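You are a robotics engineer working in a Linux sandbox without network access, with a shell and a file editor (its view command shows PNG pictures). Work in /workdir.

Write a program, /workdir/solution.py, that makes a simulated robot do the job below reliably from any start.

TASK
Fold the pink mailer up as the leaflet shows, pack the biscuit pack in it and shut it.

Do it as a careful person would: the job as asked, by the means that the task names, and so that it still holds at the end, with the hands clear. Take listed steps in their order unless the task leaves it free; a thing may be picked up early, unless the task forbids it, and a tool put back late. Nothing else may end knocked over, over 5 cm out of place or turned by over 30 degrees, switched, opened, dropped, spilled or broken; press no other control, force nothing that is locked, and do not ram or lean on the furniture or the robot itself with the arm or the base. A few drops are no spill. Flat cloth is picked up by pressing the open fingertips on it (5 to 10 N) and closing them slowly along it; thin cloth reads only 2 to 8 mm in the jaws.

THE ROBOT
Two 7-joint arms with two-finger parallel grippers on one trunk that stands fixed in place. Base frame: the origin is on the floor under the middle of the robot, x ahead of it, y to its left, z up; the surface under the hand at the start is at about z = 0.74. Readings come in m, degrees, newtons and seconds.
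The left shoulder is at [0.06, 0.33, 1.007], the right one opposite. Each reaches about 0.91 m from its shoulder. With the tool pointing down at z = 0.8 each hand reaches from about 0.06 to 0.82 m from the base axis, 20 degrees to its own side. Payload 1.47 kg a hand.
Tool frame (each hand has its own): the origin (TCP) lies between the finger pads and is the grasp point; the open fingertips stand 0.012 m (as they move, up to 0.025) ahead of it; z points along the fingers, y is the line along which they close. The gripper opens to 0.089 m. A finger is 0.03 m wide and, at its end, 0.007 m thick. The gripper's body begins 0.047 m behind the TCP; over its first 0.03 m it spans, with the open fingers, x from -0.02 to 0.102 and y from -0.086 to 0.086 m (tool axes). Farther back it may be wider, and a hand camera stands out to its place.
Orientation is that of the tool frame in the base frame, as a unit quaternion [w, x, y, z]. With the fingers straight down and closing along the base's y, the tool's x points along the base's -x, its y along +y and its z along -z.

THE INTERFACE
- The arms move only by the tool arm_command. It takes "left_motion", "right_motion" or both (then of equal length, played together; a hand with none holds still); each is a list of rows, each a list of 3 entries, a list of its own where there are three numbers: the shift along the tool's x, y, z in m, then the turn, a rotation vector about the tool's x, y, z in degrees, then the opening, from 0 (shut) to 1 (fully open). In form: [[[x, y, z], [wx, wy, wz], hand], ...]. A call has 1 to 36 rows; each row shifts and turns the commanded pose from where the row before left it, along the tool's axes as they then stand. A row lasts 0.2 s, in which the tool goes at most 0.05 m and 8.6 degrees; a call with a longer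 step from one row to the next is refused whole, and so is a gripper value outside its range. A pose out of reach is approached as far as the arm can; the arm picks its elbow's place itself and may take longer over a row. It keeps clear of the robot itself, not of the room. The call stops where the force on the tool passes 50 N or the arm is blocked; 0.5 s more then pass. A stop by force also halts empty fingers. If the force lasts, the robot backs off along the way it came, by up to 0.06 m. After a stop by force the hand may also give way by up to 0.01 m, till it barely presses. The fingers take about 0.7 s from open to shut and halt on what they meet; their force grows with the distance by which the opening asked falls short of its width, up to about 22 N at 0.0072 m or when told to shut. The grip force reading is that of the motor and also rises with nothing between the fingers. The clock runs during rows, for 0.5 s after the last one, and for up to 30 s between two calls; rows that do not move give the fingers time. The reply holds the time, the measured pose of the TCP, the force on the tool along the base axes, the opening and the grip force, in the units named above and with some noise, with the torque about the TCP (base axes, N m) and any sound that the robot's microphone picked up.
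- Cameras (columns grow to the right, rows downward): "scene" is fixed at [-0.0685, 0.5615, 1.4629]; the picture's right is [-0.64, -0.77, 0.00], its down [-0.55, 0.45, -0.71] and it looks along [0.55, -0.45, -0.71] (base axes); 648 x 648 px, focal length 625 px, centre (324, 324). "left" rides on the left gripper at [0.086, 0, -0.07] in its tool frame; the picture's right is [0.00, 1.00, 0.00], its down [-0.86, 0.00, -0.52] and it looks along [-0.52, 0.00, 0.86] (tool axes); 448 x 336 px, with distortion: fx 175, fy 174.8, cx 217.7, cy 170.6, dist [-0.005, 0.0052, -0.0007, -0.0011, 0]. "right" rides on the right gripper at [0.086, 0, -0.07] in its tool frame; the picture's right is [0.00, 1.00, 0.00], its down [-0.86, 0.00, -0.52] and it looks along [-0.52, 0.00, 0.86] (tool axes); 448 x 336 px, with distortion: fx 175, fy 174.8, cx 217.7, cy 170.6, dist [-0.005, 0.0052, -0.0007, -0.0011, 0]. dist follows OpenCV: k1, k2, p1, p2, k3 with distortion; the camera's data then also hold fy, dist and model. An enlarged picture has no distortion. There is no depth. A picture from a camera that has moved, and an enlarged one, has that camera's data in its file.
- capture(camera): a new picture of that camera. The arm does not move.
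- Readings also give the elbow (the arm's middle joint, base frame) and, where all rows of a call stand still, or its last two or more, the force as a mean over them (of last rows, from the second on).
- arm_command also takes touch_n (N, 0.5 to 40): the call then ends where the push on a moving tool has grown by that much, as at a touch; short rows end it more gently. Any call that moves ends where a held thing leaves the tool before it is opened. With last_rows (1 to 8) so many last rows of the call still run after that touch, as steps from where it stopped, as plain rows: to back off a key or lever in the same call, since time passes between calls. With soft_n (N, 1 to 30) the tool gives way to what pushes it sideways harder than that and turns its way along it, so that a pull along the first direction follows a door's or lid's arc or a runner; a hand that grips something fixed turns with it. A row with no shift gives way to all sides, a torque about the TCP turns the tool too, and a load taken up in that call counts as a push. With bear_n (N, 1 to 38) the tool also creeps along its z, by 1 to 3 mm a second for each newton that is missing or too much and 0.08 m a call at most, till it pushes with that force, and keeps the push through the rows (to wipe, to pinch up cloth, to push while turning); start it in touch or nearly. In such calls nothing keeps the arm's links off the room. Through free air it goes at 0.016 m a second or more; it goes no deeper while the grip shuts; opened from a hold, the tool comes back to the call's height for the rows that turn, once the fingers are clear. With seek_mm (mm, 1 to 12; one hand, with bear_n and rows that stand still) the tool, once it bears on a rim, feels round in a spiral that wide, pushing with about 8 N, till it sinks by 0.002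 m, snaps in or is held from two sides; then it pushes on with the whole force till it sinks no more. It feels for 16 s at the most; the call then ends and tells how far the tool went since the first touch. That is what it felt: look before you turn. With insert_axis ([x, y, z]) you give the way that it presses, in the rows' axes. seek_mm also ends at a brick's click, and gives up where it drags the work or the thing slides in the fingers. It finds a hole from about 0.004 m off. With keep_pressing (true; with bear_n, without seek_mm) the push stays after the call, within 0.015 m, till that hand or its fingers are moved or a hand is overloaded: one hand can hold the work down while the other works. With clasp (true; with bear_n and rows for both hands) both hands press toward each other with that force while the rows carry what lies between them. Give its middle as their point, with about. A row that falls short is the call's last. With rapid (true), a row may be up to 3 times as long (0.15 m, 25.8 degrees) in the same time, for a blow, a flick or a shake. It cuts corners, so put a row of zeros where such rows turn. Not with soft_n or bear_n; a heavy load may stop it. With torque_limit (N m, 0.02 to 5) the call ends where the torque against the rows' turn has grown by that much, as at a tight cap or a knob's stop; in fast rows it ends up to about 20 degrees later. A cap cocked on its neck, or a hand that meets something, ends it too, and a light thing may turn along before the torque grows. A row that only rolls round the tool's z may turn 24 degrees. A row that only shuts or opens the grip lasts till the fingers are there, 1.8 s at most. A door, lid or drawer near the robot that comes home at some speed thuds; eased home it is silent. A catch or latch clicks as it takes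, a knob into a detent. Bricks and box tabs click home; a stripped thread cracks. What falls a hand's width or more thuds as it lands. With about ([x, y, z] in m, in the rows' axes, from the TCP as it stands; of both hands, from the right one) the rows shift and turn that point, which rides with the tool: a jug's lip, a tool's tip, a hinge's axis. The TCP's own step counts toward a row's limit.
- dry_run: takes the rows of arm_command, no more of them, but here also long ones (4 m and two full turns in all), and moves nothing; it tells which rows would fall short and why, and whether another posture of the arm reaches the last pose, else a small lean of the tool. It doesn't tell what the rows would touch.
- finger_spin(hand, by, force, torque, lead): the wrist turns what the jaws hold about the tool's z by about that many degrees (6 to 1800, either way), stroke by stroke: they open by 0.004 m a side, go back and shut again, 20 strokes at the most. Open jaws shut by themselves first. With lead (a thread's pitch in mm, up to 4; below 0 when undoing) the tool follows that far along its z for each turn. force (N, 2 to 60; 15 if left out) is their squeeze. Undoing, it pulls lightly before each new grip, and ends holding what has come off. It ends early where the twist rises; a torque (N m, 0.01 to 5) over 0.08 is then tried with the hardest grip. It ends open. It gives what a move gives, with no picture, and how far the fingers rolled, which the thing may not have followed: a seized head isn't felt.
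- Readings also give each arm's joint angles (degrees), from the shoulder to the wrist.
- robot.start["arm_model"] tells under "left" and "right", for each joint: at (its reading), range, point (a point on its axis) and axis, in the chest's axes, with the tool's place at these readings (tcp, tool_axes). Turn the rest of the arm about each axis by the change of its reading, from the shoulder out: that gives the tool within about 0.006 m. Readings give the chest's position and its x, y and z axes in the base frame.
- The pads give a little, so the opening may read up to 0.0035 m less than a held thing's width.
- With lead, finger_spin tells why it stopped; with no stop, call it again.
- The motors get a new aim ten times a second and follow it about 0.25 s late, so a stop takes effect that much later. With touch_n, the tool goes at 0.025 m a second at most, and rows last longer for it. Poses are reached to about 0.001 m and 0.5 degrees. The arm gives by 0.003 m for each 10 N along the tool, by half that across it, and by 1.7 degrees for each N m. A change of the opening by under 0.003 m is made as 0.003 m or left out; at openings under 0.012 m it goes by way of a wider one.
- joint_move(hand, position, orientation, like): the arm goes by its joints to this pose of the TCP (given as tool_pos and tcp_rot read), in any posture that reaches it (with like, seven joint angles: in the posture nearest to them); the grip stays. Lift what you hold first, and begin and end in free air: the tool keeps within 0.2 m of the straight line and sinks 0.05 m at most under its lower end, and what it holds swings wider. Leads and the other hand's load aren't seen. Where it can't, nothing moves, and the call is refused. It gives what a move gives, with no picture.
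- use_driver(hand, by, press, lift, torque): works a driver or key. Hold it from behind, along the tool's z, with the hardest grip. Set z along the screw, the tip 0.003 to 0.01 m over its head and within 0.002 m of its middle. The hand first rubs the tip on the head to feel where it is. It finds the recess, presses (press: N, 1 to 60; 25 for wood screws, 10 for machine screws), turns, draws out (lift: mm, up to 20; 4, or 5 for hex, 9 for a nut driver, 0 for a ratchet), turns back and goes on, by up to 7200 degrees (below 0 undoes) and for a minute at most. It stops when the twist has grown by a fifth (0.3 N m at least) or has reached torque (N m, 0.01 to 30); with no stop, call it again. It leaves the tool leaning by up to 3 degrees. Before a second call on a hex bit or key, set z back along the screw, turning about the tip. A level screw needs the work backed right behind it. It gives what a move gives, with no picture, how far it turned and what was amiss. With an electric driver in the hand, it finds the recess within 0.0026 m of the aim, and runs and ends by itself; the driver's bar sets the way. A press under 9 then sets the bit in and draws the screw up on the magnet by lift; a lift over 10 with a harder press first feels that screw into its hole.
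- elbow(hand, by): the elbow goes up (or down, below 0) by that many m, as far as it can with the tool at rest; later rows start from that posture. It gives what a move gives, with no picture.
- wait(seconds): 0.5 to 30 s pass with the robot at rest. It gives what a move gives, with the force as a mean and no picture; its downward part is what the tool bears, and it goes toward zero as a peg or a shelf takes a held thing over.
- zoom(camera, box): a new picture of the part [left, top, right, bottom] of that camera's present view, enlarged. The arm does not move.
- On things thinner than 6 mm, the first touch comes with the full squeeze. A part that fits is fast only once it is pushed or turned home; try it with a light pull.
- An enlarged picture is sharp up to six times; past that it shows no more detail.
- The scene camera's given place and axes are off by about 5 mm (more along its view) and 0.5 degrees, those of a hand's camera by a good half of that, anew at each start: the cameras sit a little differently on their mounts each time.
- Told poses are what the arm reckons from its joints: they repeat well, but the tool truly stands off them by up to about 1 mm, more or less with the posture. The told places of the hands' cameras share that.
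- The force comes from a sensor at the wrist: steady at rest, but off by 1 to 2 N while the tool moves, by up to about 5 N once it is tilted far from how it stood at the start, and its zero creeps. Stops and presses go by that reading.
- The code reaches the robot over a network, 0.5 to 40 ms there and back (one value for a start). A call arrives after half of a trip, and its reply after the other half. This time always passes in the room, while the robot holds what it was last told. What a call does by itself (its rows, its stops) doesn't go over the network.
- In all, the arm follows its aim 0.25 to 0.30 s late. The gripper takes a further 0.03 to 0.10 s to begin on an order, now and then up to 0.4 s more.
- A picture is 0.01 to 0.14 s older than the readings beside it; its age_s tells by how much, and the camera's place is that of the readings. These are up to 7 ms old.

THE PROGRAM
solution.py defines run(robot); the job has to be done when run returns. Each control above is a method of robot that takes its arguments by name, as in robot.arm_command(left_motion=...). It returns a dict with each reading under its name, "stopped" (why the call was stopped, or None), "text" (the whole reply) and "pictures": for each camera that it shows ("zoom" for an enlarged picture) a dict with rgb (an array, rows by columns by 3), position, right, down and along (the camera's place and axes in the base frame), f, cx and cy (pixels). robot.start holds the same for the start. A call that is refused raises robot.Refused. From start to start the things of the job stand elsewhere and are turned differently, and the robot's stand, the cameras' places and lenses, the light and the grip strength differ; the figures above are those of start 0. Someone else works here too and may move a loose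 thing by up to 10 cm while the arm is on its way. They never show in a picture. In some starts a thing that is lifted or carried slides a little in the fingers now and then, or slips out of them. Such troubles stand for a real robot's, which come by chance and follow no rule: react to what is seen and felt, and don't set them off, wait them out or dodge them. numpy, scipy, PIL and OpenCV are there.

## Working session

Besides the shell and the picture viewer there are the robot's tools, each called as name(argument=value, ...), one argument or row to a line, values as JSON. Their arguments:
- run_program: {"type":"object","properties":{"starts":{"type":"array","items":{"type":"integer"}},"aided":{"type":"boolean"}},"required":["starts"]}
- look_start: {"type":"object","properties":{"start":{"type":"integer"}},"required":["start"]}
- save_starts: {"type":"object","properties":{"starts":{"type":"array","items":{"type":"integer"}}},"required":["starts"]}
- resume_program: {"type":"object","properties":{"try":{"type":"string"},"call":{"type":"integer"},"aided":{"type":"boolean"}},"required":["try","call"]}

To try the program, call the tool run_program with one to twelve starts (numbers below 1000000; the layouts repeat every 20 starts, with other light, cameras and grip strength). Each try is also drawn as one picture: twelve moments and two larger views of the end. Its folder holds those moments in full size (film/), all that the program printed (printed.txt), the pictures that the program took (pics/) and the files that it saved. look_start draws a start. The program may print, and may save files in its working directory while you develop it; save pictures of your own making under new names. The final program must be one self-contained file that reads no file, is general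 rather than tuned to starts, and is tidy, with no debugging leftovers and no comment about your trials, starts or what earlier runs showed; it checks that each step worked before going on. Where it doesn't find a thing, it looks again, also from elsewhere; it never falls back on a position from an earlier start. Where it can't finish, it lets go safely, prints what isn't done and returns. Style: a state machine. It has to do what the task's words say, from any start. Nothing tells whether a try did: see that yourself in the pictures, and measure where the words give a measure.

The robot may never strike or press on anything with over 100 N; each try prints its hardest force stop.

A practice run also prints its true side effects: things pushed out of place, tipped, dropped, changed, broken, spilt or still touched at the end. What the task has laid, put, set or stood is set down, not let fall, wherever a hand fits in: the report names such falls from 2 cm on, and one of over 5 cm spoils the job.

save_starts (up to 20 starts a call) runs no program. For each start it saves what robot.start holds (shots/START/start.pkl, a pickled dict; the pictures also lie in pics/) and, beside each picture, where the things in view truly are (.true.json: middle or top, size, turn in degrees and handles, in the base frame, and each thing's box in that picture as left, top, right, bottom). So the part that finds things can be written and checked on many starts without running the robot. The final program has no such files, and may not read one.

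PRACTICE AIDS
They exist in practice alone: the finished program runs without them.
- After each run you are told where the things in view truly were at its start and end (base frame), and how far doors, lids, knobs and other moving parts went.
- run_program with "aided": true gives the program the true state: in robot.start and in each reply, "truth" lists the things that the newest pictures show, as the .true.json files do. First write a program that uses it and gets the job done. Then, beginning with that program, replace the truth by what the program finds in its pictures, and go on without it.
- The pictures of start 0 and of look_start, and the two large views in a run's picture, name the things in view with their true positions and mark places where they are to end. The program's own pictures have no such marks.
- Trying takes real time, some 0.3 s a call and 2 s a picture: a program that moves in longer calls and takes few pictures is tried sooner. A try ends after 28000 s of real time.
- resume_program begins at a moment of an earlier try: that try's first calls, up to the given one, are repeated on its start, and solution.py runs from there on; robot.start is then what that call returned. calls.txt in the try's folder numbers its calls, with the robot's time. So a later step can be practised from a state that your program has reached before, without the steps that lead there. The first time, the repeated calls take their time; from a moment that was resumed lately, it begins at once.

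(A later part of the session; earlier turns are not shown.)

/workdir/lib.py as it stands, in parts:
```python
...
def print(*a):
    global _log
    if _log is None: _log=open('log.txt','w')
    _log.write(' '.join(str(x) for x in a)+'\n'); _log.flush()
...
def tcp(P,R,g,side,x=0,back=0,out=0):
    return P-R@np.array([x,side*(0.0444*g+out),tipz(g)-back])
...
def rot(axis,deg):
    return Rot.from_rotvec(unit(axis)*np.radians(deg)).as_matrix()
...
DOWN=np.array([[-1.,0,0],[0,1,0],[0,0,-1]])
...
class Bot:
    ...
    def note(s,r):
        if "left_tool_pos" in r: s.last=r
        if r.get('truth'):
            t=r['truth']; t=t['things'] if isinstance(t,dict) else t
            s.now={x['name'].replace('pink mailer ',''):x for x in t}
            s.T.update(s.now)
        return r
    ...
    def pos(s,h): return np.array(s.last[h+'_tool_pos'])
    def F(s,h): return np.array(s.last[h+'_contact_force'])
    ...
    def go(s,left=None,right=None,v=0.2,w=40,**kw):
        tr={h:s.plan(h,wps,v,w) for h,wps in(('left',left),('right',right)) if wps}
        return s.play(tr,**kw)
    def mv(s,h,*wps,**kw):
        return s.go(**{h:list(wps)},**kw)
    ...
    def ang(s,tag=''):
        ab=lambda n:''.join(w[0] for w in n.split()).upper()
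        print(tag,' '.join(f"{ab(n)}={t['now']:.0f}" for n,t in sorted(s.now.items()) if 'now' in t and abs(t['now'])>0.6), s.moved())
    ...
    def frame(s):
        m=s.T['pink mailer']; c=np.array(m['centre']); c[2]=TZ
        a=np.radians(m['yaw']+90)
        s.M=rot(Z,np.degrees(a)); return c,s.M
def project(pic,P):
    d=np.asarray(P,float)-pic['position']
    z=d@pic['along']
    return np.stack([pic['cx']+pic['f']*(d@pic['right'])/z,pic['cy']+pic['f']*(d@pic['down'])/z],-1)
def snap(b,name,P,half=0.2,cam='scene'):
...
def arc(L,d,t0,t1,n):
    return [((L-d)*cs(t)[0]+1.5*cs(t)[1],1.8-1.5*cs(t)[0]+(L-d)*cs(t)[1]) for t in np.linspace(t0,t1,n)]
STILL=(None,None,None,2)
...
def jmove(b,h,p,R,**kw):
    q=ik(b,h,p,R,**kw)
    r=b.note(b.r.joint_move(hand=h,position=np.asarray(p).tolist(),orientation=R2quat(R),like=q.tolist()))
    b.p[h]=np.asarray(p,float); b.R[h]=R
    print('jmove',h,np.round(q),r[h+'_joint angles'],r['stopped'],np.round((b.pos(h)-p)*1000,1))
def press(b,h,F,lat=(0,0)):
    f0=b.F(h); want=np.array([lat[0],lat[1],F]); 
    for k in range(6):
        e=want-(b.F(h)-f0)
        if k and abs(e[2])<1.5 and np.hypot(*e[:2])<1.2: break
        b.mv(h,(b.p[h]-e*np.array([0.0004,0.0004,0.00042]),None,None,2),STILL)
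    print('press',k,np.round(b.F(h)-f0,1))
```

```bash
cd /workdir; cat geo.py; cat mont.py; cat > t.py <<'E'
import pickle,numpy as np,cv2
from lib import project,rot,Z
P=pickle.load(open('poses.pkl','rb'))
ims=[]
for s in range(20):
    st=pickle.load(open(f'shots/{s}/start.pkl','rb'))
    x,y,h=P[s][:3]
    pic=st['pictures']['scene']
    n=400; k=0.002
    vv,uu=np.meshgrid((n/2-np.arange(n))*k,(n*0.6-np.arange(n))*k)
    pts=np.stack([uu,vv,0*uu],-1)@rot(Z,np.degrees(h)).T+[x,y,0.74]
    q=project({k_:(np.array(v) if k_!='rgb' else v) for k_,v in pic.items()},pts).astype(np.float32)
    im=cv2.remap(pic['rgb'][:,:,::-1].copy(),q[...,0],q[...,1],cv2.INTER_LINEAR)
    cv2.putText(im,f'{s} {x:.2f} {y:.2f} {np.degrees(h):.0f}',(5,20),0,0.6,(0,255,0),2)
    ims.append(im)
cv2.imwrite('v/a.png',np.vstack([np.hstack(ims[i:i+5]) for i in range(0,20,5)]))
E
python3 t.py
```

```text
import json,pickle,numpy as np,collections
D=collections.defaultdict(lambda:collections.defaultdict(list))
poses={}
for i in range(20):
    T={}
    for c in ['scene','left','right']:
        for t in json.load(open(f'shots/{i}/pics/000_{c}.true.json'))['things']: T[t['name']]=t
    m=T['pink mailer']; c=np.array(m['centre'])
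    a=np.radians(m['yaw']+90)
    if 'pink mailer left inner wall' in T and 'pink mailer right inner wall' in T:
        d=np.array(T['pink mailer left inner wall']['handles'][0])-T['pink mailer right inner wall']['handles'][0]
        a=np.arctan2(d[1],d[0])-np.pi/2
    R=np.array([[np.cos(a),-np.sin(a),0],[np.sin(a),np.cos(a),0],[0,0,1]])
    poses[i]=(c[0],c[1],a)
    for n,t in T.items():
        if n.startswith('pink'):
            for k in ['centre','pivot','top']:
                if k in t: D[n][k].append(R.T@(np.array(t[k])-c))
            if 'handles' in t: D[n]['h'].append(R.T@(np.array(t['handles'][0])-c))
            if 'axis' in t: D[n]['axis'].append(R.T@np.array(t['axis'])/1000)
        elif n!='biscuit pack': print(i,t)
for n in sorted(D):
    print(n,len(D[n]['centre']),{k:np.round(np.mean(v,0)*1000,1).tolist() for k,v in D[n].items() if len(v)})
pickle.dump(poses,open('poses.pkl','wb'))
import sys, cv2, numpy as np
def mont(files, out, cols, w=None):
    ims=[cv2.imread(f) if isinstance(f,str) else f for f in files]
    if w: ims=[cv2.resize(i,(w,int(i.shape[0]*w/i.shape[1])),interpolation=cv2.INTER_AREA if w<i.shape[1] else cv2.INTER_CUBIC) for i in ims]
    H=max(i.shape[0] for i in ims); W=max(i.shape[1] for i in ims)
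    rows=(len(ims)+cols-1)//cols
    M=np.zeros((rows*H,cols*W,3),np.uint8)
    for k,i in enumerate(ims):
        M[k//cols*H:k//cols*H+i.shape[0],k%cols*W:k%cols*W+i.shape[1]]=i
    cv2.imwrite(out,M)
if __name__=='__main__':
    mont(sys.argv[4:],sys.argv[1],int(sys.argv[2]),int(sys.argv[3]) or None)
```

View /workdir/v/a.png

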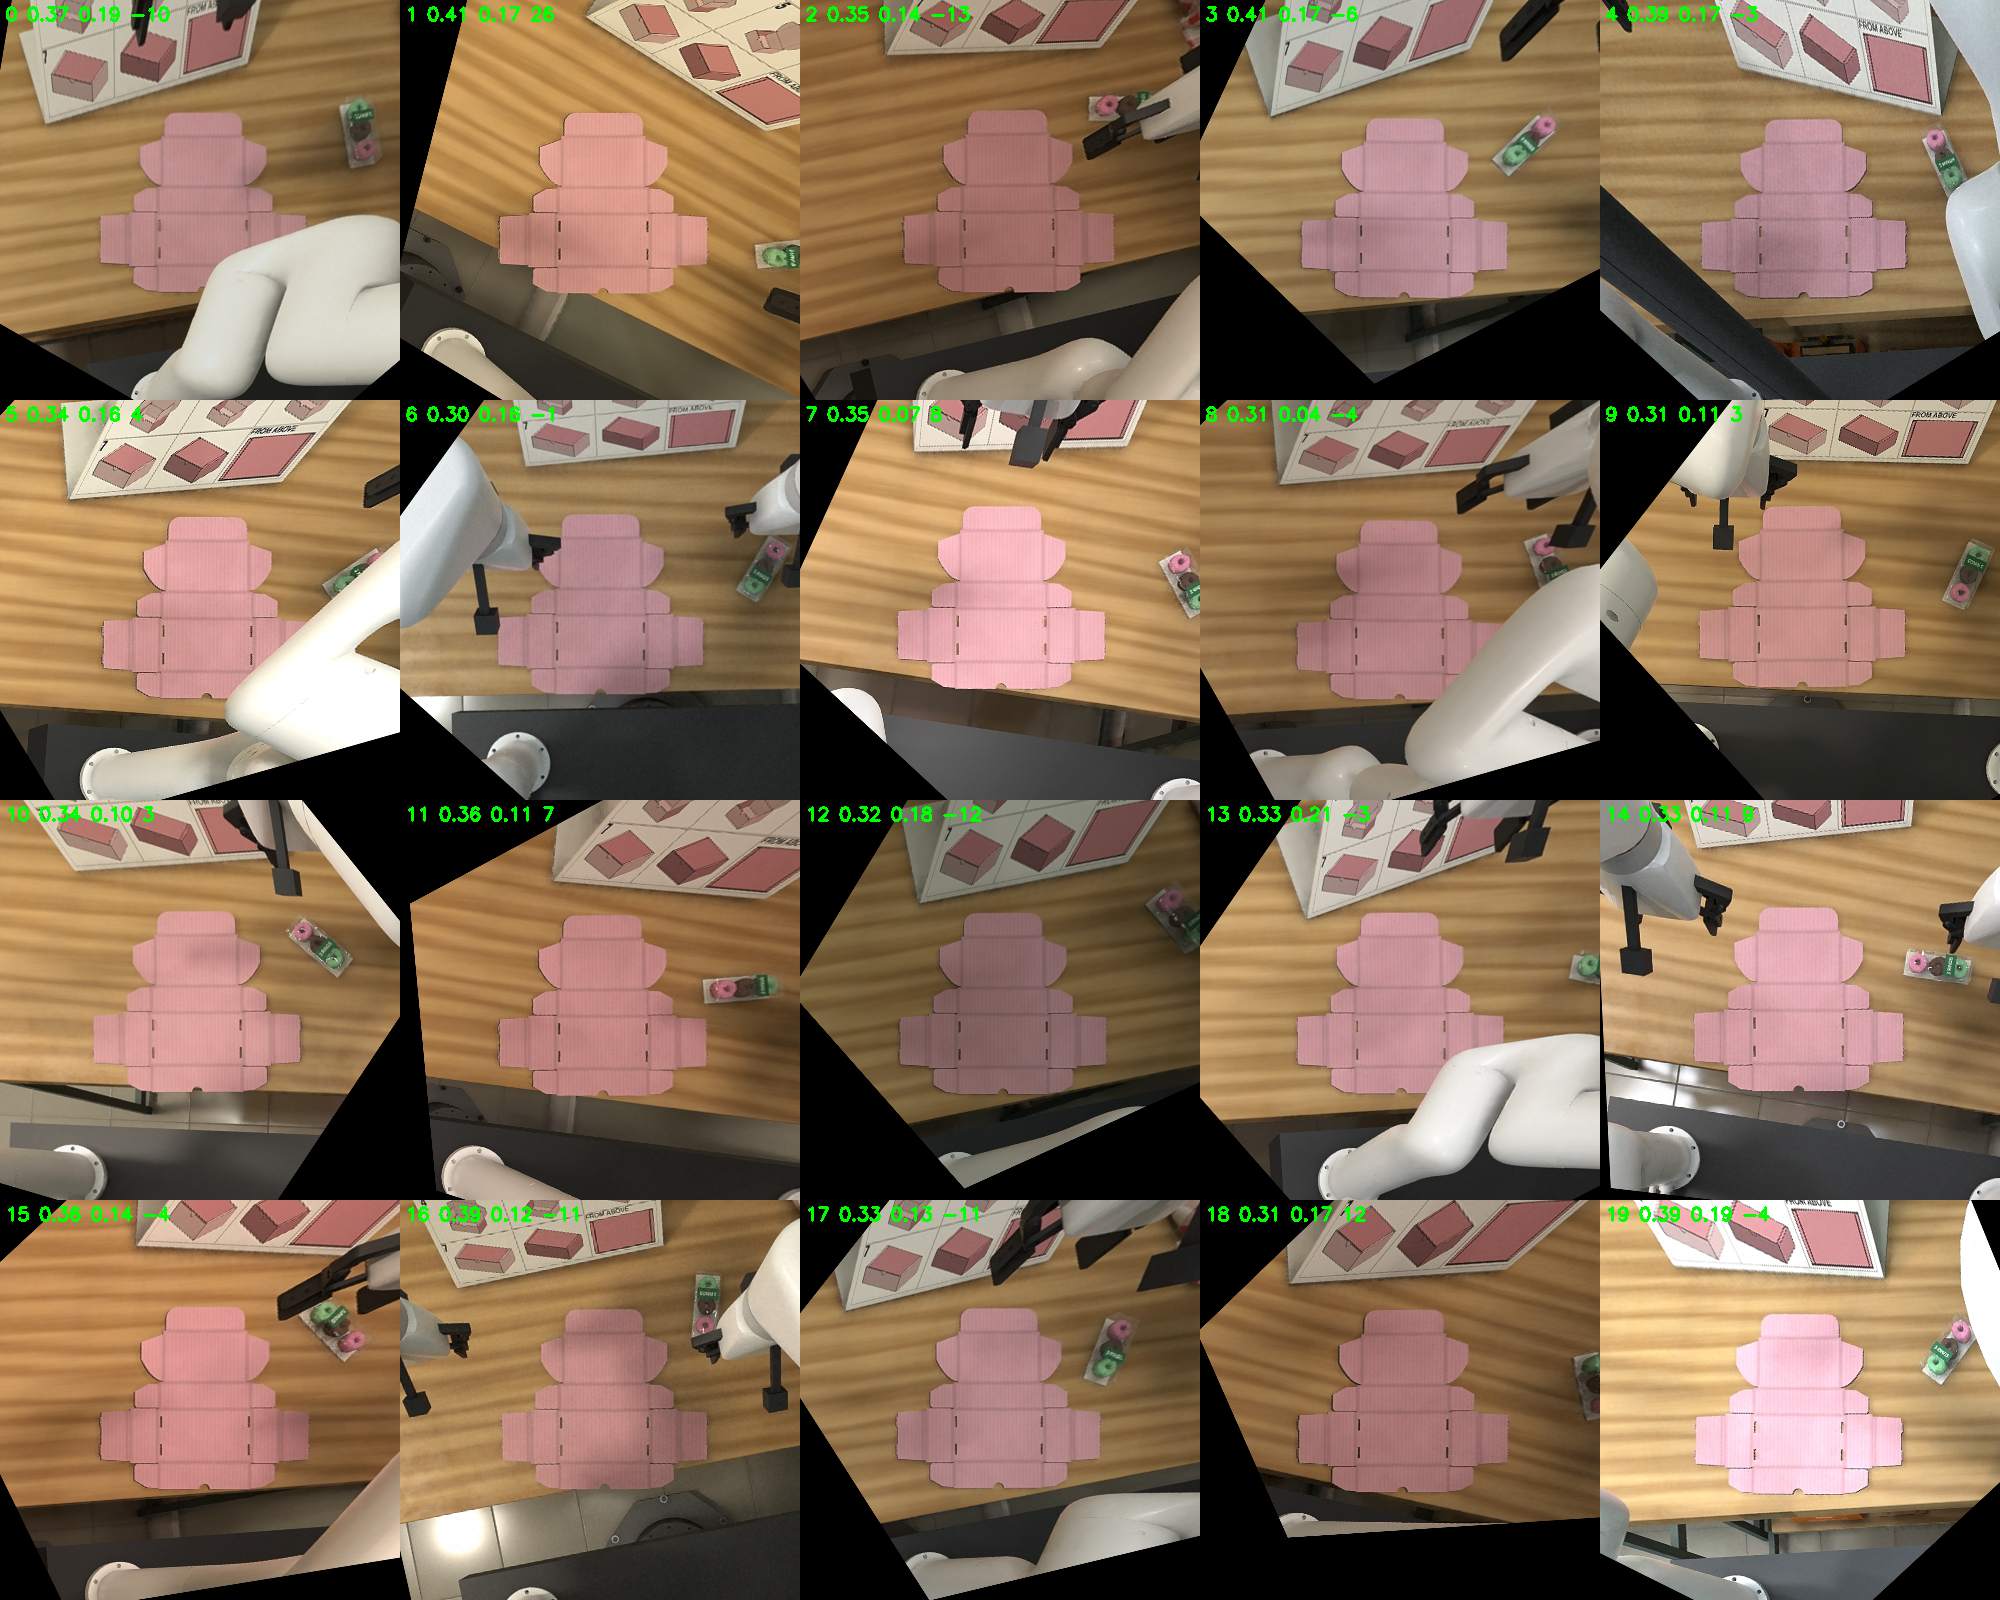

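```bash
cd /workdir
cat > e.py <<'E'
def run(robot):
    b=Bot(robot); c,M=b.frame()
    W=lambda u,v,z:c+M@np.array([u,v,z])/1000
    RL=M@rot(Z,180)@DOWN; R=M@rot(Y,-5)@rot(Z,90)@DOWN
    jmove(b,'left',W(20,150,200),RL); jmove(b,'right',W(-100,-150,200),R)
    g=0.7; V=-62
    def C(e,z): return tcp(W(-52.5-e,V,z),R,g,1)
    b.go(left=[(W(22,65,80),RL,0.5),(W(22,65,28),)],right=[(C(60,50),R,g),(C(60,5),)])
    press(b,'left',28)
    L=52.7; d=2
    b.mv('right',(C(57,0),),(C(L-d,0),None,None,3),STILL,v=0.03); b.st('edge')
    b.note(robot.capture(camera='scene'))
    for k in range(3):
        f=-(M.T@b.F('right'))[0]
        if f>5: break
        d+=min(2,(6.5-f)/2); b.mv('right',(C(L-d,0),),STILL); b.st('edge %.1f'%d)
    t0=0
    for t in (4,8,12,18,30,50,72):
        r=b.mv('right',*[(C(*q),) for q in arc(L,d,t0,t,4)],v=0.05); b.st('th %d'%t); b.ang(); t0=t
        if b.F('right')@b.F('right')<1: return
    b.mv('right',(C(12,35),),(C(1.5,35),),STILL,v=0.05); b.st('slide'); b.ang()
    b.mv('right',(C(42,35),),(C(42,70),),v=0.1); b.ang('rel')
    g=0
    R=M@rot(Y,-25)@rot(Z,90)@DOWN
    def C(e,z): return tcp(W(-52.5-e,V,z),R,g,-1,out=0.0065)
    b.mv('right',(C(60,70),R,0),(C(60,35),))
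    for k,(e,h) in enumerate([(-25,27),(-32,16),(-32,8),(-32,5),(-32,2)]):
        b.mv('right',*([(C(0,35),),(C(-25,27),)] if k else [(C(0,35),)]),(C(e,h),R),STILL,v=0.05); b.st('e %d'%e); b.ang()
        if k==3: snap(b,'s0',W(-30,-60,0),0.12)
        b.mv('right',(C(-25,27),),(C(0,35),),(C(42,35),),v=0.1); b.ang('  rel')
    snap(b,'s1',W(-30,-60,0),0.12)
    R=M@rot(Z,90)@DOWN
    def C(e,z): return tcp(W(-52.5-e,V,z),R,g,1,out=0.0065)
    b.mv('right',(C(60,70),R),(C(-12,70),),(C(-12,35),))
    for e,h in [(10,35),(20,33),(30,22),(33,12),(33,3)]:
        b.mv('right',(C(e,h),),STILL,v=0.05); b.st('rev %d'%e); b.ang()
        b.mv('right',(C(20,33) if e>20 else None,),(C(-12,35),),v=0.1); b.ang('  rel')
        if e>=20: b.mv('right',(C(20,33),),v=0.1)
    b.mv('right',(C(-12,35),),(C(-12,70),),(C(80,70),),(C(80,35),))
    R=M@rot(Y,-25)@rot(Z,90)@DOWN
    def C(e,z): return tcp(W(-52.5-e,V,z),R,g,-1,out=0.0065)
    for e,h in [(0,35),(-25,27)]:
        b.mv('right',(C(60,30),R),(C(0,35),),(C(e,h),),STILL,v=0.05); b.st('fwd %d'%e); b.ang()
        b.mv('right',(C(0,35),),(C(45,35),),v=0.1); b.ang('  rel')
E
cat lib.py e.py > solution.py
```

```text
(no output)
```

run_program(
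  starts=[19],
  aided=true,
)

```text
start 19: the program ran to its end; ended at 29 s after 16 calls; force stops 0; side effects: mailer is still touched; picture: runs/015_start19/film.png
truly, at the start (base frame, m): pink mailer middle [0.385, 0.194, 0.741], turned -94.0 degrees; biscuit pack middle [0.545, -0.118, 0.75], turned 140.0 degrees; pink mailer inside top [0.389, 0.194, 0.743], turned -94.0 degrees; pink mailer left inner wall middle [0.397, 0.373, 0.741], turned to 0.0 degrees (shut 90.0, open 0.0); pink mailer left wall top middle [0.395, 0.344, 0.741], turned to 0.0 degrees (shut 90.0, open 0.0); pink mailer left back ear middle [0.47, 0.301, 0.741], turned to 0.0 degrees (shut 90.0, open 0.0); pink mailer left outer wall middle [0.393, 0.314, 0.741], turned to -0.0 degrees (shut 90.0, open 0.0); pink mailer left lid wing middle [0.548, 0.285, 0.741], turned to 0.0 degrees (shut 90.0, open 0.0); pink mailer left front ear middle [0.315, 0.312, 0.741], turned to -0.0 degrees (shut 90.0, open 0.0); pink mailer right inner wall middle [0.373, 0.015, 0.741], turned to 0.0 degrees (shut 90.0, open 0.0); pink mailer back wall middle [0.464, 0.189, 0.741], turned to -0.0 degrees (shut 90.0, open 0.0); pink mailer right wall top middle [0.375, 0.045, 0.741], turned to 0.0 degrees (shut 90.0, open 0.0); pink mailer lid middle [0.541, 0.184, 0.741], turned to -0.0 degrees (shut 90.0, open 0.0); pink mailer right outer wall middle [0.377, 0.074, 0.741], turned to -0.0 degrees (shut 90.0, open 0.0); pink mailer right back ear middle [0.455, 0.077, 0.741], turned to 0.0 degrees (shut 90.0, open 0.0); pink mailer tuck flap middle [0.615, 0.179, 0.741], turned to -0.0 degrees (shut 90.0, open 0.0)
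truly, at the end (base frame, m): pink mailer middle [0.386, 0.194, 0.741], turned -93.0 degrees; pink mailer inside top [0.39, 0.194, 0.743], turned -93.0 degrees; pink mailer right front ear middle [0.302, 0.086, 0.742], turned to -0.0 degrees (shut 90.0, open 0.0); pink mailer left outer wall middle [0.394, 0.314, 0.741], turned to 0.0 degrees (shut 90.0, open 0.0); pink mailer front wall middle [0.308, 0.198, 0.742], turned to 0.2 degrees (shut 90.0, open 0.0); pink mailer left back ear middle [0.471, 0.302, 0.742], turned to 0.0 degrees (shut 90.0, open 0.0); pink mailer back wall middle [0.465, 0.189, 0.741], turned to 0.0 degrees (shut 90.0, open 0.0); pink mailer left wall top middle [0.395, 0.343, 0.742], turned to -0.0 degrees (shut 90.0, open 0.0); pink mailer right outer wall middle [0.379, 0.074, 0.742], turned to 0.0 degrees (shut 90.0, open 0.0); pink mailer left front ear middle [0.316, 0.311, 0.742], turned to 0.0 degrees (shut 90.0, open 0.0); pink mailer right wall top middle [0.378, 0.044, 0.742], turned to -0.0 degrees (shut 90.0, open 0.0); pink mailer left inner wall middle [0.397, 0.373, 0.742], turned to -0.0 degrees (shut 90.0, open 0.0); pink mailer right inner wall middle [0.376, 0.015, 0.742], turned to -0.0 degrees (shut 90.0, open 0.0); pink mailer left lid wing middle [0.549, 0.286, 0.742], turned to 0.0 degrees (shut 90.0, open 0.0); pink mailer lid middle [0.543, 0.185, 0.742], turned to -0.0 degrees (shut 90.0, open 0.0); pink mailer right back ear middle [0.457, 0.077, 0.742], turned to 0.0 degrees (shut 90.0, open 0.0)
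truly, parts that move: pink mailer left inner wall turns from 90 (shut) to 0 (open) degrees: 0 at the start, 0 to 0 on the way, -0 at the end; pink mailer left wall top turns from 90 (shut) to 0 (open) degrees: 0 at the start, 0 to 0 on the way, -0 at the end; pink mailer left back ear turns from 90 (shut) to 0 (open) degrees: 0 at the start, 0 to 0 on the way, 0 at the end; pink mailer left outer wall turns from 90 (shut) to 0 (open) degrees: -0 at the start, -0 to -0 on the way, 0 at the end; pink mailer left lid wing turns from 90 (shut) to 0 (open) degrees: 0 at the start, 0 to 0 on the way, 0 at the end; pink mailer left front ear turns from 90 (shut) to 0 (open) degrees: -0 at the start, -0 to -0 on the way, 0 at the end; pink mailer right inner wall turns from 90 (shut) to 0 (open) degrees: 0 at the start, 0 to 0 on the way, -0 at the end; pink mailer back wall turns from 90 (shut) to 0 (open) degrees: -0 at the start, -0 to -0 on the way, 0 at the end
```

```bash
cd /workdir; ./L
```

```text
jmove left [-2. -20. -0. 142. -0. 58. -6.] [-2.9, -20.3, 0.9, 141.9, 0.3, 58.5, -6.3] None [-0.1 0.3 -0.4]
jmove right [55. -6. 8. 128. -5. 55. 159.] [46.4, -5.9, 15.9, 128.3, -3.9, 55.5, 158.6] None [0.1 -0.2 0.3]
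press 4 [-0.4 0.3 26.7]
edge L e[6.8 -1.3 12.9] F[-1.1 -0.4 27. ] w46 R e[-0.6 -0.1 0.6] F[-1. 0.4 2.5] w63
edge 4.0 L e[6.8 -1.3 12.9] F[-0.9 -0.3 27. ] w46 R e[-1.5 -0.2 0.6] F[-2.9 0.3 2.9] w63
edge 5.8 L e[6.8 -1.3 12.9] F[-1. -0.2 27. ] w46 R e[-3.1 -0.1 0.5] F[-3.8 -0.1 3.5] w63
edge 7.1 L e[6.8 -1.3 12.9] F[-1. -0.4 26.8] w46 R e[-4.2 -0. 0.3] F[-5.4 -0.4 3.9] w64
th 4 L e[6.9 -1.3 12.9] F[-0.7 -0.4 26.8] w46 R e[-3.9 -0.5 -2. ] F[-4.6 1.3 -0.5] w63| FW=1 ((0.386, 0.194, 0.741), -94.0, 0)
th 8 L e[7. -1.3 12.9] F[-0.6 -0.4 26.7] w46 R e[-3.7 -0.5 -2.1] F[-4.3 0.9 -1.2] w63| FW=4 ((0.386, 0.194, 0.741), -93.0, 0)
th 12 L e[7. -1.3 12.9] F[-0.5 -0.5 26.6] w46 R e[-3.7 -0.9 -2.6] F[-4.1 0.6 -1.5] w63| FW=7 
th 18 L e[7.1 -1.3 12.9] F[-0.5 -0.4 26.8] w46 R e[-0.1 -0.8 -0.2] F[-0.2 0.1 0.1] w63| |
```

```bash
cd /workdir
python3 - <<'E'
s=open('e.py').read()
a=s.index("    RL=M@"); z=s.index("    b.mv('right',(C(12,35),),(C(1.5")
s=s[:a]+'''    RL=M@rot(Y,12)@rot(Z,180)@DOWN; R=M@rot(Z,90)@DOWN
    jmove(b,'left',W(20,150,200),RL); jmove(b,'right',W(-100,-150,200),R)
    g=0; V=-35
    def C(e,z): return tcp(W(-52.5-e,V,z),R,g,-1,out=0.0065)
    b.go(left=[(W(22,V,80),RL,0.5),(W(22,V,31),)],right=[(C(60,50),R,g),(C(60,5),)])
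    press(b,'left',28)
    L=52.7; d=4
    b.mv('right',(C(57,0),),(C(L-d,0),None,None,3),STILL,v=0.03); b.st('edge')
    b.note(robot.capture(camera='scene'))
    for k in range(3):
        f=-(M.T@b.F('right'))[0]
        if f>9.5: break
        d+=min(3,(11-f)/2); b.mv('right',(C(L-d,0),),STILL); b.st('edge %.1f'%d)
    b.mv('right',*[(C(*arc(L,dd,t,t,1)[0]),) for t,dd in((8,d),(16,d),(24,d-1),(32,d*.7))],v=0.05); b.st('th 32'); b.ang()
    if b.F('right')@b.F('right')<1: return
    b.mv('right',*[(C(*arc(L,dd,t,t,1)[0]),) for t,dd in((42,d*.5),(52,3),(62,2),(72,2))],v=0.05); b.st('th 72'); b.ang()
'''+s[z:]
open('e.py','w').write(s)
E
cat lib.py e.py > solution.py
```

```text
(no output)
```

run_program(
  starts=[19],
  aided=true,
)

```text
start 19: the program ran to its end; ended at 28 s after 15 calls; force stops 0; side effects: mailer is still touched; picture: runs/016_start19/film.png
truly, at the start (base frame, m): pink mailer middle [0.385, 0.194, 0.741], turned -94.0 degrees; biscuit pack middle [0.545, -0.118, 0.75], turned 140.0 degrees; pink mailer inside top [0.389, 0.194, 0.743], turned -94.0 degrees; pink mailer left inner wall middle [0.397, 0.373, 0.741], turned to 0.0 degrees (shut 90.0, open 0.0); pink mailer left wall top middle [0.395, 0.344, 0.741], turned to 0.0 degrees (shut 90.0, open 0.0); pink mailer left back ear middle [0.47, 0.301, 0.741], turned to 0.0 degrees (shut 90.0, open 0.0); pink mailer left outer wall middle [0.393, 0.314, 0.741], turned to -0.0 degrees (shut 90.0, open 0.0); pink mailer left lid wing middle [0.548, 0.285, 0.741], turned to 0.0 degrees (shut 90.0, open 0.0); pink mailer left front ear middle [0.315, 0.312, 0.741], turned to -0.0 degrees (shut 90.0, open 0.0); pink mailer right inner wall middle [0.373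, 0.015, 0.741], turned to 0.0 degrees (shut 90.0, open 0.0); pink mailer back wall middle [0.464, 0.189, 0.741], turned to -0.0 degrees (shut 90.0, open 0.0); pink mailer right wall top middle [0.375, 0.045, 0.741], turned to 0.0 degrees (shut 90.0, open 0.0); pink mailer lid middle [0.541, 0.184, 0.741], turned to -0.0 degrees (shut 90.0, open 0.0); pink mailer right outer wall middle [0.377, 0.074, 0.741], turned to -0.0 degrees (shut 90.0, open 0.0); pink mailer right back ear middle [0.455, 0.077, 0.741], turned to 0.0 degrees (shut 90.0, open 0.0); pink mailer tuck flap middle [0.615, 0.179, 0.741], turned to -0.0 degrees (shut 90.0, open 0.0)
truly, at the end (base frame, m): pink mailer middle [0.386, 0.194, 0.741], turned -94.0 degrees; pink mailer inside top [0.39, 0.194, 0.743], turned -94.0 degrees; pink mailer front wall middle [0.307, 0.199, 0.742], turned to -0.0 degrees (shut 90.0, open 0.0); pink mailer back wall middle [0.465, 0.189, 0.741], turned to 0.0 degrees (shut 90.0, open 0.0); pink mailer right outer wall middle [0.378, 0.074, 0.741], turned to 0.0 degrees (shut 90.0, open 0.0); pink mailer right front ear middle [0.301, 0.086, 0.741], turned to 0.0 degrees (shut 90.0, open 0.0); pink mailer right back ear middle [0.456, 0.076, 0.741], turned to 0.0 degrees (shut 90.0, open 0.0); pink mailer right wall top middle [0.376, 0.044, 0.742], turned to -0.0 degrees (shut 90.0, open 0.0); pink mailer lid middle [0.542, 0.184, 0.742], turned to -0.0 degrees (shut 90.0, open 0.0); pink mailer right inner wall middle [0.374, 0.015, 0.742], turned to -0.0 degrees (shut 90.0, open 0.0); pink mailer right lid wing middle [0.536, 0.083, 0.742], turned to 0.0 degrees (shut 90.0, open 0.0); pink mailer left front ear middle [0.315, 0.311, 0.742], turned to -0.0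 degrees (shut 90.0, open 0.0); pink mailer left outer wall middle [0.393, 0.314, 0.742], turned to 0.0 degrees (shut 90.0, open 0.0); pink mailer left back ear middle [0.47, 0.301, 0.742], turned to 0.0 degrees (shut 90.0, open 0.0); pink mailer left wall top middle [0.395, 0.343, 0.742], turned to -0.0 degrees (shut 90.0, open 0.0); pink mailer left lid wing middle [0.549, 0.285, 0.742], turned to -0.0 degrees (shut 90.0, open 0.0)
truly, parts that move: pink mailer left inner wall turns from 90 (shut) to 0 (open) degrees: 0 at the start, 0 to 0 on the way, 0 at the end; pink mailer left wall top turns from 90 (shut) to 0 (open) degrees: 0 at the start, 0 to 0 on the way, -0 at the end; pink mailer left back ear turns from 90 (shut) to 0 (open) degrees: 0 at the start, 0 to 0 on the way, 0 at the end; pink mailer left outer wall turns from 90 (shut) to 0 (open) degrees: -0 at the start, -0 to -0 on the way, 0 at the end; pink mailer left lid wing turns from 90 (shut) to 0 (open) degrees: 0 at the start, 0 to 0 on the way, -0 at the end; pink mailer left front ear turns from 90 (shut) to 0 (open) degrees: -0 at the start, -0 to -0 on the way, -0 at the end; pink mailer right inner wall turns from 90 (shut) to 0 (open) degrees: 0 at the start, 0 to 0 on the way, -0 at the end; pink mailer back wall turns from 90 (shut) to 0 (open) degrees: -0 at the start, -0 to -0 on the way, 0 at the end
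```

```bash
cd /workdir; ./L
```

```text
jmove left [-1. -11. -0. 131. -1. 71. -5.] [-2.6, -10.6, 1.2, 131.2, -0.9, 71.3, -5.1] None [-0.3 0.1 -0.5]
jmove right [58. -4. 3. 126. 0. 58. 154.] [48.3, -4.1, 12.1, 126.1, 0.9, 58.3, 153.8] None [0.2 0.1 -0.4]
press 5 [-2.1 0.7 29. ]
edge L e[7.7 -1.8 14. ] F[-2.1 0.4 28.8] w46 R e[-2. 0.1 0.4] F[-3.7 -0.8 3. ] w0
edge 7.0 L e[7.8 -1.8 14. ] F[-1.9 0.5 28.7] w46 R e[-4.5 0.1 0.4] F[-7.3 -1.5 4.1] w0
edge 8.8 L e[7.8 -1.8 14. ] F[-1.8 0.5 28.6] w46 R e[-6.2 0.1 0.5] F[-9.2 -2. 4.6] w0
edge 9.8 L e[7.8 -1.8 14. ] F[-1.7 0.4 28.5] w46 R e[-7. 0.1 0.5] F[-9.4 -2.1 4.6] w0
th 32 L e[7.9 -1.8 14. ] F[-2.1 0.4 29. ] w46 R e[0.3 -0.4 -0.3] F[0.2 -0.1 0.2] w0| ((0.386, 0.194, 0.741), -94.0, 0)|
```

```bash
cd /workdir
cat > e.py <<'E'
def run(robot):
    b=Bot(robot); c,M=b.frame()
    W=lambda u,v,z:c+M@np.array([u,v,z])/1000
    RL=M@rot(Y,20)@rot(Z,180)@DOWN; R=M@rot(Z,90)@DOWN
    jmove(b,'left',W(20,150,200),RL); jmove(b,'right',W(-100,-150,200),R)
    V=-35
    b.go(left=[(W(32,V,80),RL,0.5),(W(32,V,32),)],right=[(W(-130,V,80),R,0)])
    press(b,'left',28)
    b.note(robot.capture(camera='scene'))
    L=52.7
    for face,tilt,N in (('in',5,10),('in',5,5),('in',10,7),('out',0,7),('out',-6,7),('side',0,7)):
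        g=0.5 if face=='in' else 0
        R=M@rot(Y,-tilt)@rot(Z,180 if face=='side' else 90)@DOWN
        def C(e,z):
            P=W(-52.5-e,V,z)
            return tcp(P,R,g,1) if face=='in' else tcp(P,R,g,-1,out=0.0065) if face=='out' else tcp(P,R,0,0,x=0.015)
        b.mv('right',(C(62,20),R,g),(C(62,3),),STILL)
        z=3; f0=b.F('right')
        for k in range(8):
            z-=1 if k else 2; b.mv('right',(C(62,z),),STILL); f=(b.F('right')-f0)[2]
            if f>0.6: break
        z+=f*0.4-0.2
        d=N*0.6
        b.mv('right',(C(L-d,z),None,None,4),STILL)
        for k in range(2):
            f=-(M.T@b.F('right'))[0]
            if f>N*.85: break
            d+=min(3,(N-f)*.8); b.mv('right',(C(L-d,z),),STILL)
        print(face,tilt,N,'z %.1f d %.1f'%(z,d),np.round(M.T@b.F('right'),1))
        for zz in (8.5,8.5,8.5,8.5):
            b.mv('right',(C(L-d,z+zz),None,None,2),STILL)
            print('   ',np.round(M.T@b.F('right'),1),np.round((b.pos('right')-C(L-d,z))[2]*1000,1),b.T['front wall']['now'])
            if b.T['front wall']['now']<1: break
        b.mv('right',(C(62,12),))
E
cat lib.py e.py > solution.py
```

```text
(no output)
```

run_program(
  starts=[19],
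  aided=true,
)

```text
start 19: the program ran to its end; ended at 105 s after 74 calls; force stops 0; side effects: mailer is still touched; picture: runs/017_start19/film.png
truly, at the start (base frame, m): pink mailer middle [0.385, 0.194, 0.741], turned -94.0 degrees; biscuit pack middle [0.545, -0.118, 0.75], turned 140.0 degrees; pink mailer inside top [0.389, 0.194, 0.743], turned -94.0 degrees; pink mailer left inner wall middle [0.397, 0.373, 0.741], turned to 0.0 degrees (shut 90.0, open 0.0); pink mailer left wall top middle [0.395, 0.344, 0.741], turned to 0.0 degrees (shut 90.0, open 0.0); pink mailer left back ear middle [0.47, 0.301, 0.741], turned to 0.0 degrees (shut 90.0, open 0.0); pink mailer left outer wall middle [0.393, 0.314, 0.741], turned to -0.0 degrees (shut 90.0, open 0.0); pink mailer left lid wing middle [0.548, 0.285, 0.741], turned to 0.0 degrees (shut 90.0, open 0.0); pink mailer left front ear middle [0.315, 0.312, 0.741], turned to -0.0 degrees (shut 90.0, open 0.0); pink mailer right inner wall middle [0.373, 0.015, 0.741], turned to 0.0 degrees (shut 90.0, open 0.0); pink mailer back wall middle [0.464, 0.189, 0.741], turned to -0.0 degrees (shut 90.0, open 0.0); pink mailer right wall top middle [0.375, 0.045, 0.741], turned to 0.0 degrees (shut 90.0, open 0.0); pink mailer lid middle [0.541, 0.184, 0.741], turned to -0.0 degrees (shut 90.0, open 0.0); pink mailer right outer wall middle [0.377, 0.074, 0.741], turned to -0.0 degrees (shut 90.0, open 0.0); pink mailer right back ear middle [0.455, 0.077, 0.741], turned to 0.0 degrees (shut 90.0, open 0.0); pink mailer tuck flap middle [0.615, 0.179, 0.741], turned to -0.0 degrees (shut 90.0, open 0.0)
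truly, at the end (base frame, m): pink mailer middle [0.386, 0.194, 0.741], turned -94.0 degrees; pink mailer inside top [0.39, 0.193, 0.743], turned -94.0 degrees; pink mailer back wall middle [0.465, 0.189, 0.742], turned to 0.1 degrees (shut 90.0, open 0.0); pink mailer front wall middle [0.308, 0.199, 0.742], turned to 0.9 degrees (shut 90.0, open 0.0); pink mailer right outer wall middle [0.379, 0.074, 0.742], turned to 0.1 degrees (shut 90.0, open 0.0); pink mailer right back ear middle [0.457, 0.076, 0.742], turned to 0.1 degrees (shut 90.0, open 0.0); pink mailer right front ear middle [0.302, 0.086, 0.742], turned to 0.0 degrees (shut 90.0, open 0.0); pink mailer right wall top middle [0.377, 0.044, 0.742], turned to -0.0 degrees (shut 90.0, open 0.0); pink mailer lid middle [0.542, 0.184, 0.742], turned to -0.0 degrees (shut 90.0, open 0.0); pink mailer right lid wing middle [0.537, 0.083, 0.742], turned to 0.0 degrees (shut 90.0, open 0.0); pink mailer right inner wall middle [0.375, 0.015, 0.742], turned to -0.0 degrees (shut 90.0, open 0.0); pink mailer left back ear middle [0.471, 0.301, 0.742], turned to 0.0 degrees (shut 90.0, open 0.0); pink mailer left front ear middle [0.316, 0.311, 0.742], turned to -0.0 degrees (shut 90.0, open 0.0); pink mailer left outer wall middle [0.394, 0.313, 0.742], turned to 0.0 degrees (shut 90.0, open 0.0); pink mailer left lid wing middle [0.549, 0.285, 0.742], turned to -0.0 degrees (shut 90.0, open 0.0); pink mailer left wall top middle [0.395, 0.343, 0.742], turned to -0.0 degrees (shut 90.0, open 0.0)
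truly, parts that move: pink mailer left inner wall turns from 90 (shut) to 0 (open) degrees: 0 at the start, 0 to 0 on the way, 0 at the end; pink mailer left wall top turns from 90 (shut) to 0 (open) degrees: 0 at the start, 0 to 0 on the way, -0 at the end; pink mailer left back ear turns from 90 (shut) to 0 (open) degrees: 0 at the start, 0 to 0 on the way, 0 at the end; pink mailer left outer wall turns from 90 (shut) to 0 (open) degrees: -0 at the start, -0 to -0 on the way, 0 at the end; pink mailer left lid wing turns from 90 (shut) to 0 (open) degrees: 0 at the start, 0 to 0 on the way, -0 at the end; pink mailer left front ear turns from 90 (shut) to 0 (open) degrees: -0 at the start, -0 to -0 on the way, -0 at the end; pink mailer right inner wall turns from 90 (shut) to 0 (open) degrees: 0 at the start, 0 to 0 on the way, -0 at the end; pink mailer back wall turns from 90 (shut) to 0 (open) degrees: -0 at the start, -0 to 0.1 on the way, 0.1 at the end
```

```bash
cd /workdir; ./L
```

```text
jmove left [-1. -4. 0. 124. -2. 80. -4.] [-12.5, -3.8, 11.5, 123.9, -1.3, 79.7, -4.9] None [-0. 0.4 -0.6]
jmove right [58. -4. 3. 126. 0. 58. 154.] [48.7, -4.4, 11.8, 126.3, 1.0, 58.0, 154.1] None [-0.4 0.3 0.1]
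press 5 [-1.3 0.6 28.4]
in 5 10 z 0.9 d 11.0 [-10.1 -2.2 2.8]| [-9.2 -0. -1.3] 6.1 7.2| [-9.2 -0. -1.3] 6.1 7.2| [-9. -0. -1.3] 6.2 7.2| [-9. -0.1 -1.4] 6.2 7.2
in 5 5 z 0.5 d 5.5 [-4.9 -1.2 0.9]| [-3.8 0.2 -1.4] 7.6 7.3| [-3.7 -0.2 -0.9] 7.6 7.2| [-3.7 -0.2 -1. ] 7.6 7.2| [-3.7 -0.2 -1.1] 7.6 7.2
in 10 7 z 0.6 d 7.2 [-6. -2. 2.8]| [-4. 0.2 -1.4] 7.0 6.7| [-4. 0.3 -1.4] 7.0 6.7| [-4. 0.2 -1.3] 7.0 6.7| [-3.9 0.3 -1.3] 7.0 6.7
out 0 7 z -0.4 d 6.9 [-6.2 -0.8 4.4]| [-4.9 1.7 -1.2] 6.5 6.2| [-5. 1.5 -1.1] 6.5 6.2| [-4.9 1.4 -1.1] 6.5 6.2| [-4.9 1.3 -1. ] 6.5 6.2
out -6 7 z -0.3 d 7.2 [-7. -2.8 5.7]| [-4.8 1.6 -1.5] 6.2 6.0| [-4.7 1.5 -1.4] 6.2 6.0| [-4.7 1.4 -1.3] 6.2 6.0| [-4.8 1.2 -1.2] 6.2 6.0
side 0 7 z -0.3 d 6.9 [-6.4 -1.4 4.4]| [-5. 1.6 -1.6] 6.4 6.2| [-4.9 1.5 -1.7] 6.4 6.2| [-5.1 1.4 -1.6] 6.4 6.2| [-4.9 1.3 -1.5] 6.4 6.2|
```

```bash
cd /workdir; python3 - <<'E'
s=open('e.py').read()
s=s.replace("(('in',5,10),('in',5,5),('in',10,7),('out',0,7),('out',-6,7),('side',0,7))","(('out',0,8),('in',5,10))")
a=s.index("        for zz in"); z=s.index("        b.mv('right',(C(62,12),))")
s=s[:a]+'''        for zz in (6,8,10,12,14,16,19,22,26):
            e=np.sqrt(L*L-(zz-1.5)**2)
            b.mv('right',(C(e-d,z+zz),),STILL)
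            print('   ',zz,np.round(M.T@b.F('right'),1),np.round(M.T@(b.pos('right')-C(L,z))*1000,1),b.T['front wall']['now'])
            if np.linalg.norm(b.F('right'))<1: break
        snap(b,face,W(-100,V,0),0.06)
        b.mv('right',(C(62,22),))
'''
open('e.py','w').write(s)
E
cat lib.py e.py > solution.py
```

```text
(no output)
```

resume_program(
  try="017_start19",
  call=0,
  aided=true,
)

```text
refused: call: 1 to 74 in that try
```

```bash
cd /workdir; ./L
```

```text
jmove left [-1. -4. 0. 124. -2. 80. -4.] [-12.5, -3.8, 11.5, 123.9, -1.3, 79.7, -4.9] None [-0. 0.4 -0.6]
jmove right [58. -4. 3. 126. 0. 58. 154.] [48.7, -4.4, 11.8, 126.3, 1.0, 58.0, 154.1] None [-0.4 0.3 0.1]
press 5 [-1.3 0.6 28.4]
in 5 10 z 0.9 d 11.0 [-10.1 -2.2 2.8]| [-9.2 -0. -1.3] 6.1 7.2| [-9.2 -0. -1.3] 6.1 7.2| [-9. -0. -1.3] 6.2 7.2| [-9. -0.1 -1.4] 6.2 7.2
in 5 5 z 0.5 d 5.5 [-4.9 -1.2 0.9]| [-3.8 0.2 -1.4] 7.6 7.3| [-3.7 -0.2 -0.9] 7.6 7.2| [-3.7 -0.2 -1. ] 7.6 7.2| [-3.7 -0.2 -1.1] 7.6 7.2
in 10 7 z 0.6 d 7.2 [-6. -2. 2.8]| [-4. 0.2 -1.4] 7.0 6.7| [-4. 0.3 -1.4] 7.0 6.7| [-4. 0.2 -1.3] 7.0 6.7| [-3.9 0.3 -1.3] 7.0 6.7
out 0 7 z -0.4 d 6.9 [-6.2 -0.8 4.4]| [-4.9 1.7 -1.2] 6.5 6.2| [-5. 1.5 -1.1] 6.5 6.2| [-4.9 1.4 -1.1] 6.5 6.2| [-4.9 1.3 -1. ] 6.5 6.2
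out -6 7 z -0.3 d 7.2 [-7. -2.8 5.7]| [-4.8 1.6 -1.5] 6.2 6.0| [-4.7 1.5 -1.4] 6.2 6.0| [-4.7 1.4 -1.3] 6.2 6.0| [-4.8 1.2 -1.2] 6.2 6.0
side 0 7 z -0.3 d 6.9 [-6.4 -1.4 4.4]| [-5. 1.6 -1.6] 6.4 6.2| [-4.9 1.5 -1.7] 6.4 6.2| [-5.1 1.4 -1.6] 6.4 6.2| [-4.9 1.3 -1.5] 6.4 6.2|
```

run_program(
  starts=[19],
  aided=true,
)

```text
start 19: the program ran to its end; ended at 59 s after 44 calls; force stops 0; side effects: mailer is still touched; picture: runs/018_start19/film.png
truly, at the start (base frame, m): pink mailer middle [0.385, 0.194, 0.741], turned -94.0 degrees; biscuit pack middle [0.545, -0.118, 0.75], turned 140.0 degrees; pink mailer inside top [0.389, 0.194, 0.743], turned -94.0 degrees; pink mailer left inner wall middle [0.397, 0.373, 0.741], turned to 0.0 degrees (shut 90.0, open 0.0); pink mailer left wall top middle [0.395, 0.344, 0.741], turned to 0.0 degrees (shut 90.0, open 0.0); pink mailer left back ear middle [0.47, 0.301, 0.741], turned to 0.0 degrees (shut 90.0, open 0.0); pink mailer left outer wall middle [0.393, 0.314, 0.741], turned to -0.0 degrees (shut 90.0, open 0.0); pink mailer left lid wing middle [0.548, 0.285, 0.741], turned to 0.0 degrees (shut 90.0, open 0.0); pink mailer left front ear middle [0.315, 0.312, 0.741], turned to -0.0 degrees (shut 90.0, open 0.0); pink mailer right inner wall middle [0.373, 0.015, 0.741], turned to 0.0 degrees (shut 90.0, open 0.0); pink mailer back wall middle [0.464, 0.189, 0.741], turned to -0.0 degrees (shut 90.0, open 0.0); pink mailer right wall top middle [0.375, 0.045, 0.741], turned to 0.0 degrees (shut 90.0, open 0.0); pink mailer lid middle [0.541, 0.184, 0.741], turned to -0.0 degrees (shut 90.0, open 0.0); pink mailer right outer wall middle [0.377, 0.074, 0.741], turned to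 -0.0 degrees (shut 90.0, open 0.0); pink mailer right back ear middle [0.455, 0.077, 0.741], turned to 0.0 degrees (shut 90.0, open 0.0); pink mailer tuck flap middle [0.615, 0.179, 0.741], turned to -0.0 degrees (shut 90.0, open 0.0)
truly, at the end (base frame, m): pink mailer middle [0.386, 0.194, 0.741], turned -94.0 degrees; pink mailer inside top [0.39, 0.194, 0.743], turned -94.0 degrees; pink mailer front wall middle [0.308, 0.199, 0.742], turned to 0.0 degrees (shut 90.0, open 0.0); pink mailer back wall middle [0.465, 0.189, 0.742], turned to 0.3 degrees (shut 90.0, open 0.0); pink mailer right front ear middle [0.302, 0.087, 0.742], turned to 0.0 degrees (shut 90.0, open 0.0); pink mailer right outer wall middle [0.378, 0.074, 0.742], turned to 0.7 degrees (shut 90.0, open 0.0); pink mailer right back ear middle [0.456, 0.076, 0.742], turned to 0.1 degrees (shut 90.0, open 0.0); pink mailer right wall top middle [0.377, 0.044, 0.742], turned to -0.0 degrees (shut 90.0, open 0.0); pink mailer lid middle [0.542, 0.184, 0.742], turned to 0.3 degrees (shut 90.0, open 0.0); pink mailer right lid wing middle [0.537, 0.083, 0.742], turned to 0.0 degrees (shut 90.0, open 0.0); pink mailer right inner wall middle [0.375, 0.015, 0.742], turned to -0.0 degrees (shut 90.0, open 0.0); pink mailer left front ear middle [0.316, 0.311, 0.742], turned to 0.0 degrees (shut 90.0, open 0.0); pink mailer left back ear middle [0.471, 0.301, 0.742], turned to 0.0 degrees (shut 90.0, open 0.0); pink mailer left outer wall middle [0.394, 0.314, 0.742], turned to 0.3 degrees (shut 90.0, open 0.0); pink mailer left lid wing middle [0.55, 0.285, 0.742], turned to -0.0 degrees (shut 90.0, open 0.0); pink mailer left wall top middle [0.396, 0.343, 0.742], turned to -0.0 degrees (shut 90.0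, open 0.0)
truly, parts that move: pink mailer left inner wall turns from 90 (shut) to 0 (open) degrees: 0 at the start, 0 to 0 on the way, 0 at the end; pink mailer left wall top turns from 90 (shut) to 0 (open) degrees: 0 at the start, 0 to 0 on the way, -0 at the end; pink mailer left back ear turns from 90 (shut) to 0 (open) degrees: 0 at the start, 0 to 0 on the way, 0 at the end; pink mailer left outer wall turns from 90 (shut) to 0 (open) degrees: -0 at the start, -0 to 0.4 on the way, 0.3 at the end; pink mailer left lid wing turns from 90 (shut) to 0 (open) degrees: 0 at the start, 0 to 0 on the way, -0 at the end; pink mailer left front ear turns from 90 (shut) to 0 (open) degrees: -0 at the start, -0 to -0 on the way, 0 at the end; pink mailer right inner wall turns from 90 (shut) to 0 (open) degrees: 0 at the start, 0 to 0 on the way, -0 at the end; pink mailer back wall turns from 90 (shut) to 0 (open) degrees: -0 at the start, -0 to 3.8 on the way, 0.3 at the end
```

```bash
cd /workdir; ./L
```

```text
jmove left [-1. -4. 0. 124. -2. 80. -4.] [-12.0, -3.9, 10.9, 124.0, -1.1, 79.7, -4.8] None [-0.4 -0.2 -0.5]
jmove right [58. -4. 3. 126. 0. 58. 154.] [47.1, -4.3, 13.3, 126.3, 1.2, 58.0, 153.6] None [0. 0.5 -0.4]
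press 5 [0.8 -0.2 24.9]
out 0 8 z 0.4 d 8.6 [-8. -2.5 2.6]| 6 [-7.7 0.4 -1. ] [2.3 -0.1 4.6] 4.7| 8 [-7.1 -0.4 -1.3] [2.3 0.1 5.5] 5.6| 10 [-7.5 0.7 -1.4] [2.7 -0.3 7.5] 7.9| 12 [-7.3 0.9 -1.6] [3. -0.1 9.7] 9.6| 14 [-7.5 0.9 -1.6] [3.4 -0.2 11.6] 10.3| 16 [-7.7 0.9 -2. ] [3.6 -0.1 13.8] 10.7| 19 [-8.6 -0.2 -1.4] [4.3 -0.1 16.5] 11.7| 22 [-8.9 0.6 -1.6] [5.1 -0.2 19.6] 12.8| 26 [-9.6 -0.4 -1.5] [6.2 -0.2 23.1] 14.0
in 5 10 z 0.4 d 10.5 [-9.9 -2.8 3.6]| 6 [-8.1 0.7 -0.7] [3.5 -0.4 4.2] 4.5| 8 [-8.8 -0.1 -1.1] [3.7 -0.2 5.5] 5.9| 10 [-9.1 -0.1 -1.2] [4.2 -0.3 7.1] 7.5| 12 [-8.8 -0.1 -1.5] [4.8 -0.4 9.3] 9.4| 14 [-8.9 -0.3 -1.6] [4.9 -0.4 11.2] 10.5| 16 [-9.1 -0.5 -1.8] [5.2 -0.2 13.5] 11.2| 19 [-9.1 -0.4 -1.5] [5.6 -0.1 16.1] 11.9| 22 [-10. -0.5 -1.4] [6.6 -0.4 19.4] 13.3| 26 [-10.9 -0.7 -1.3] [7.4 -0.4 23.1] 14.5|
```

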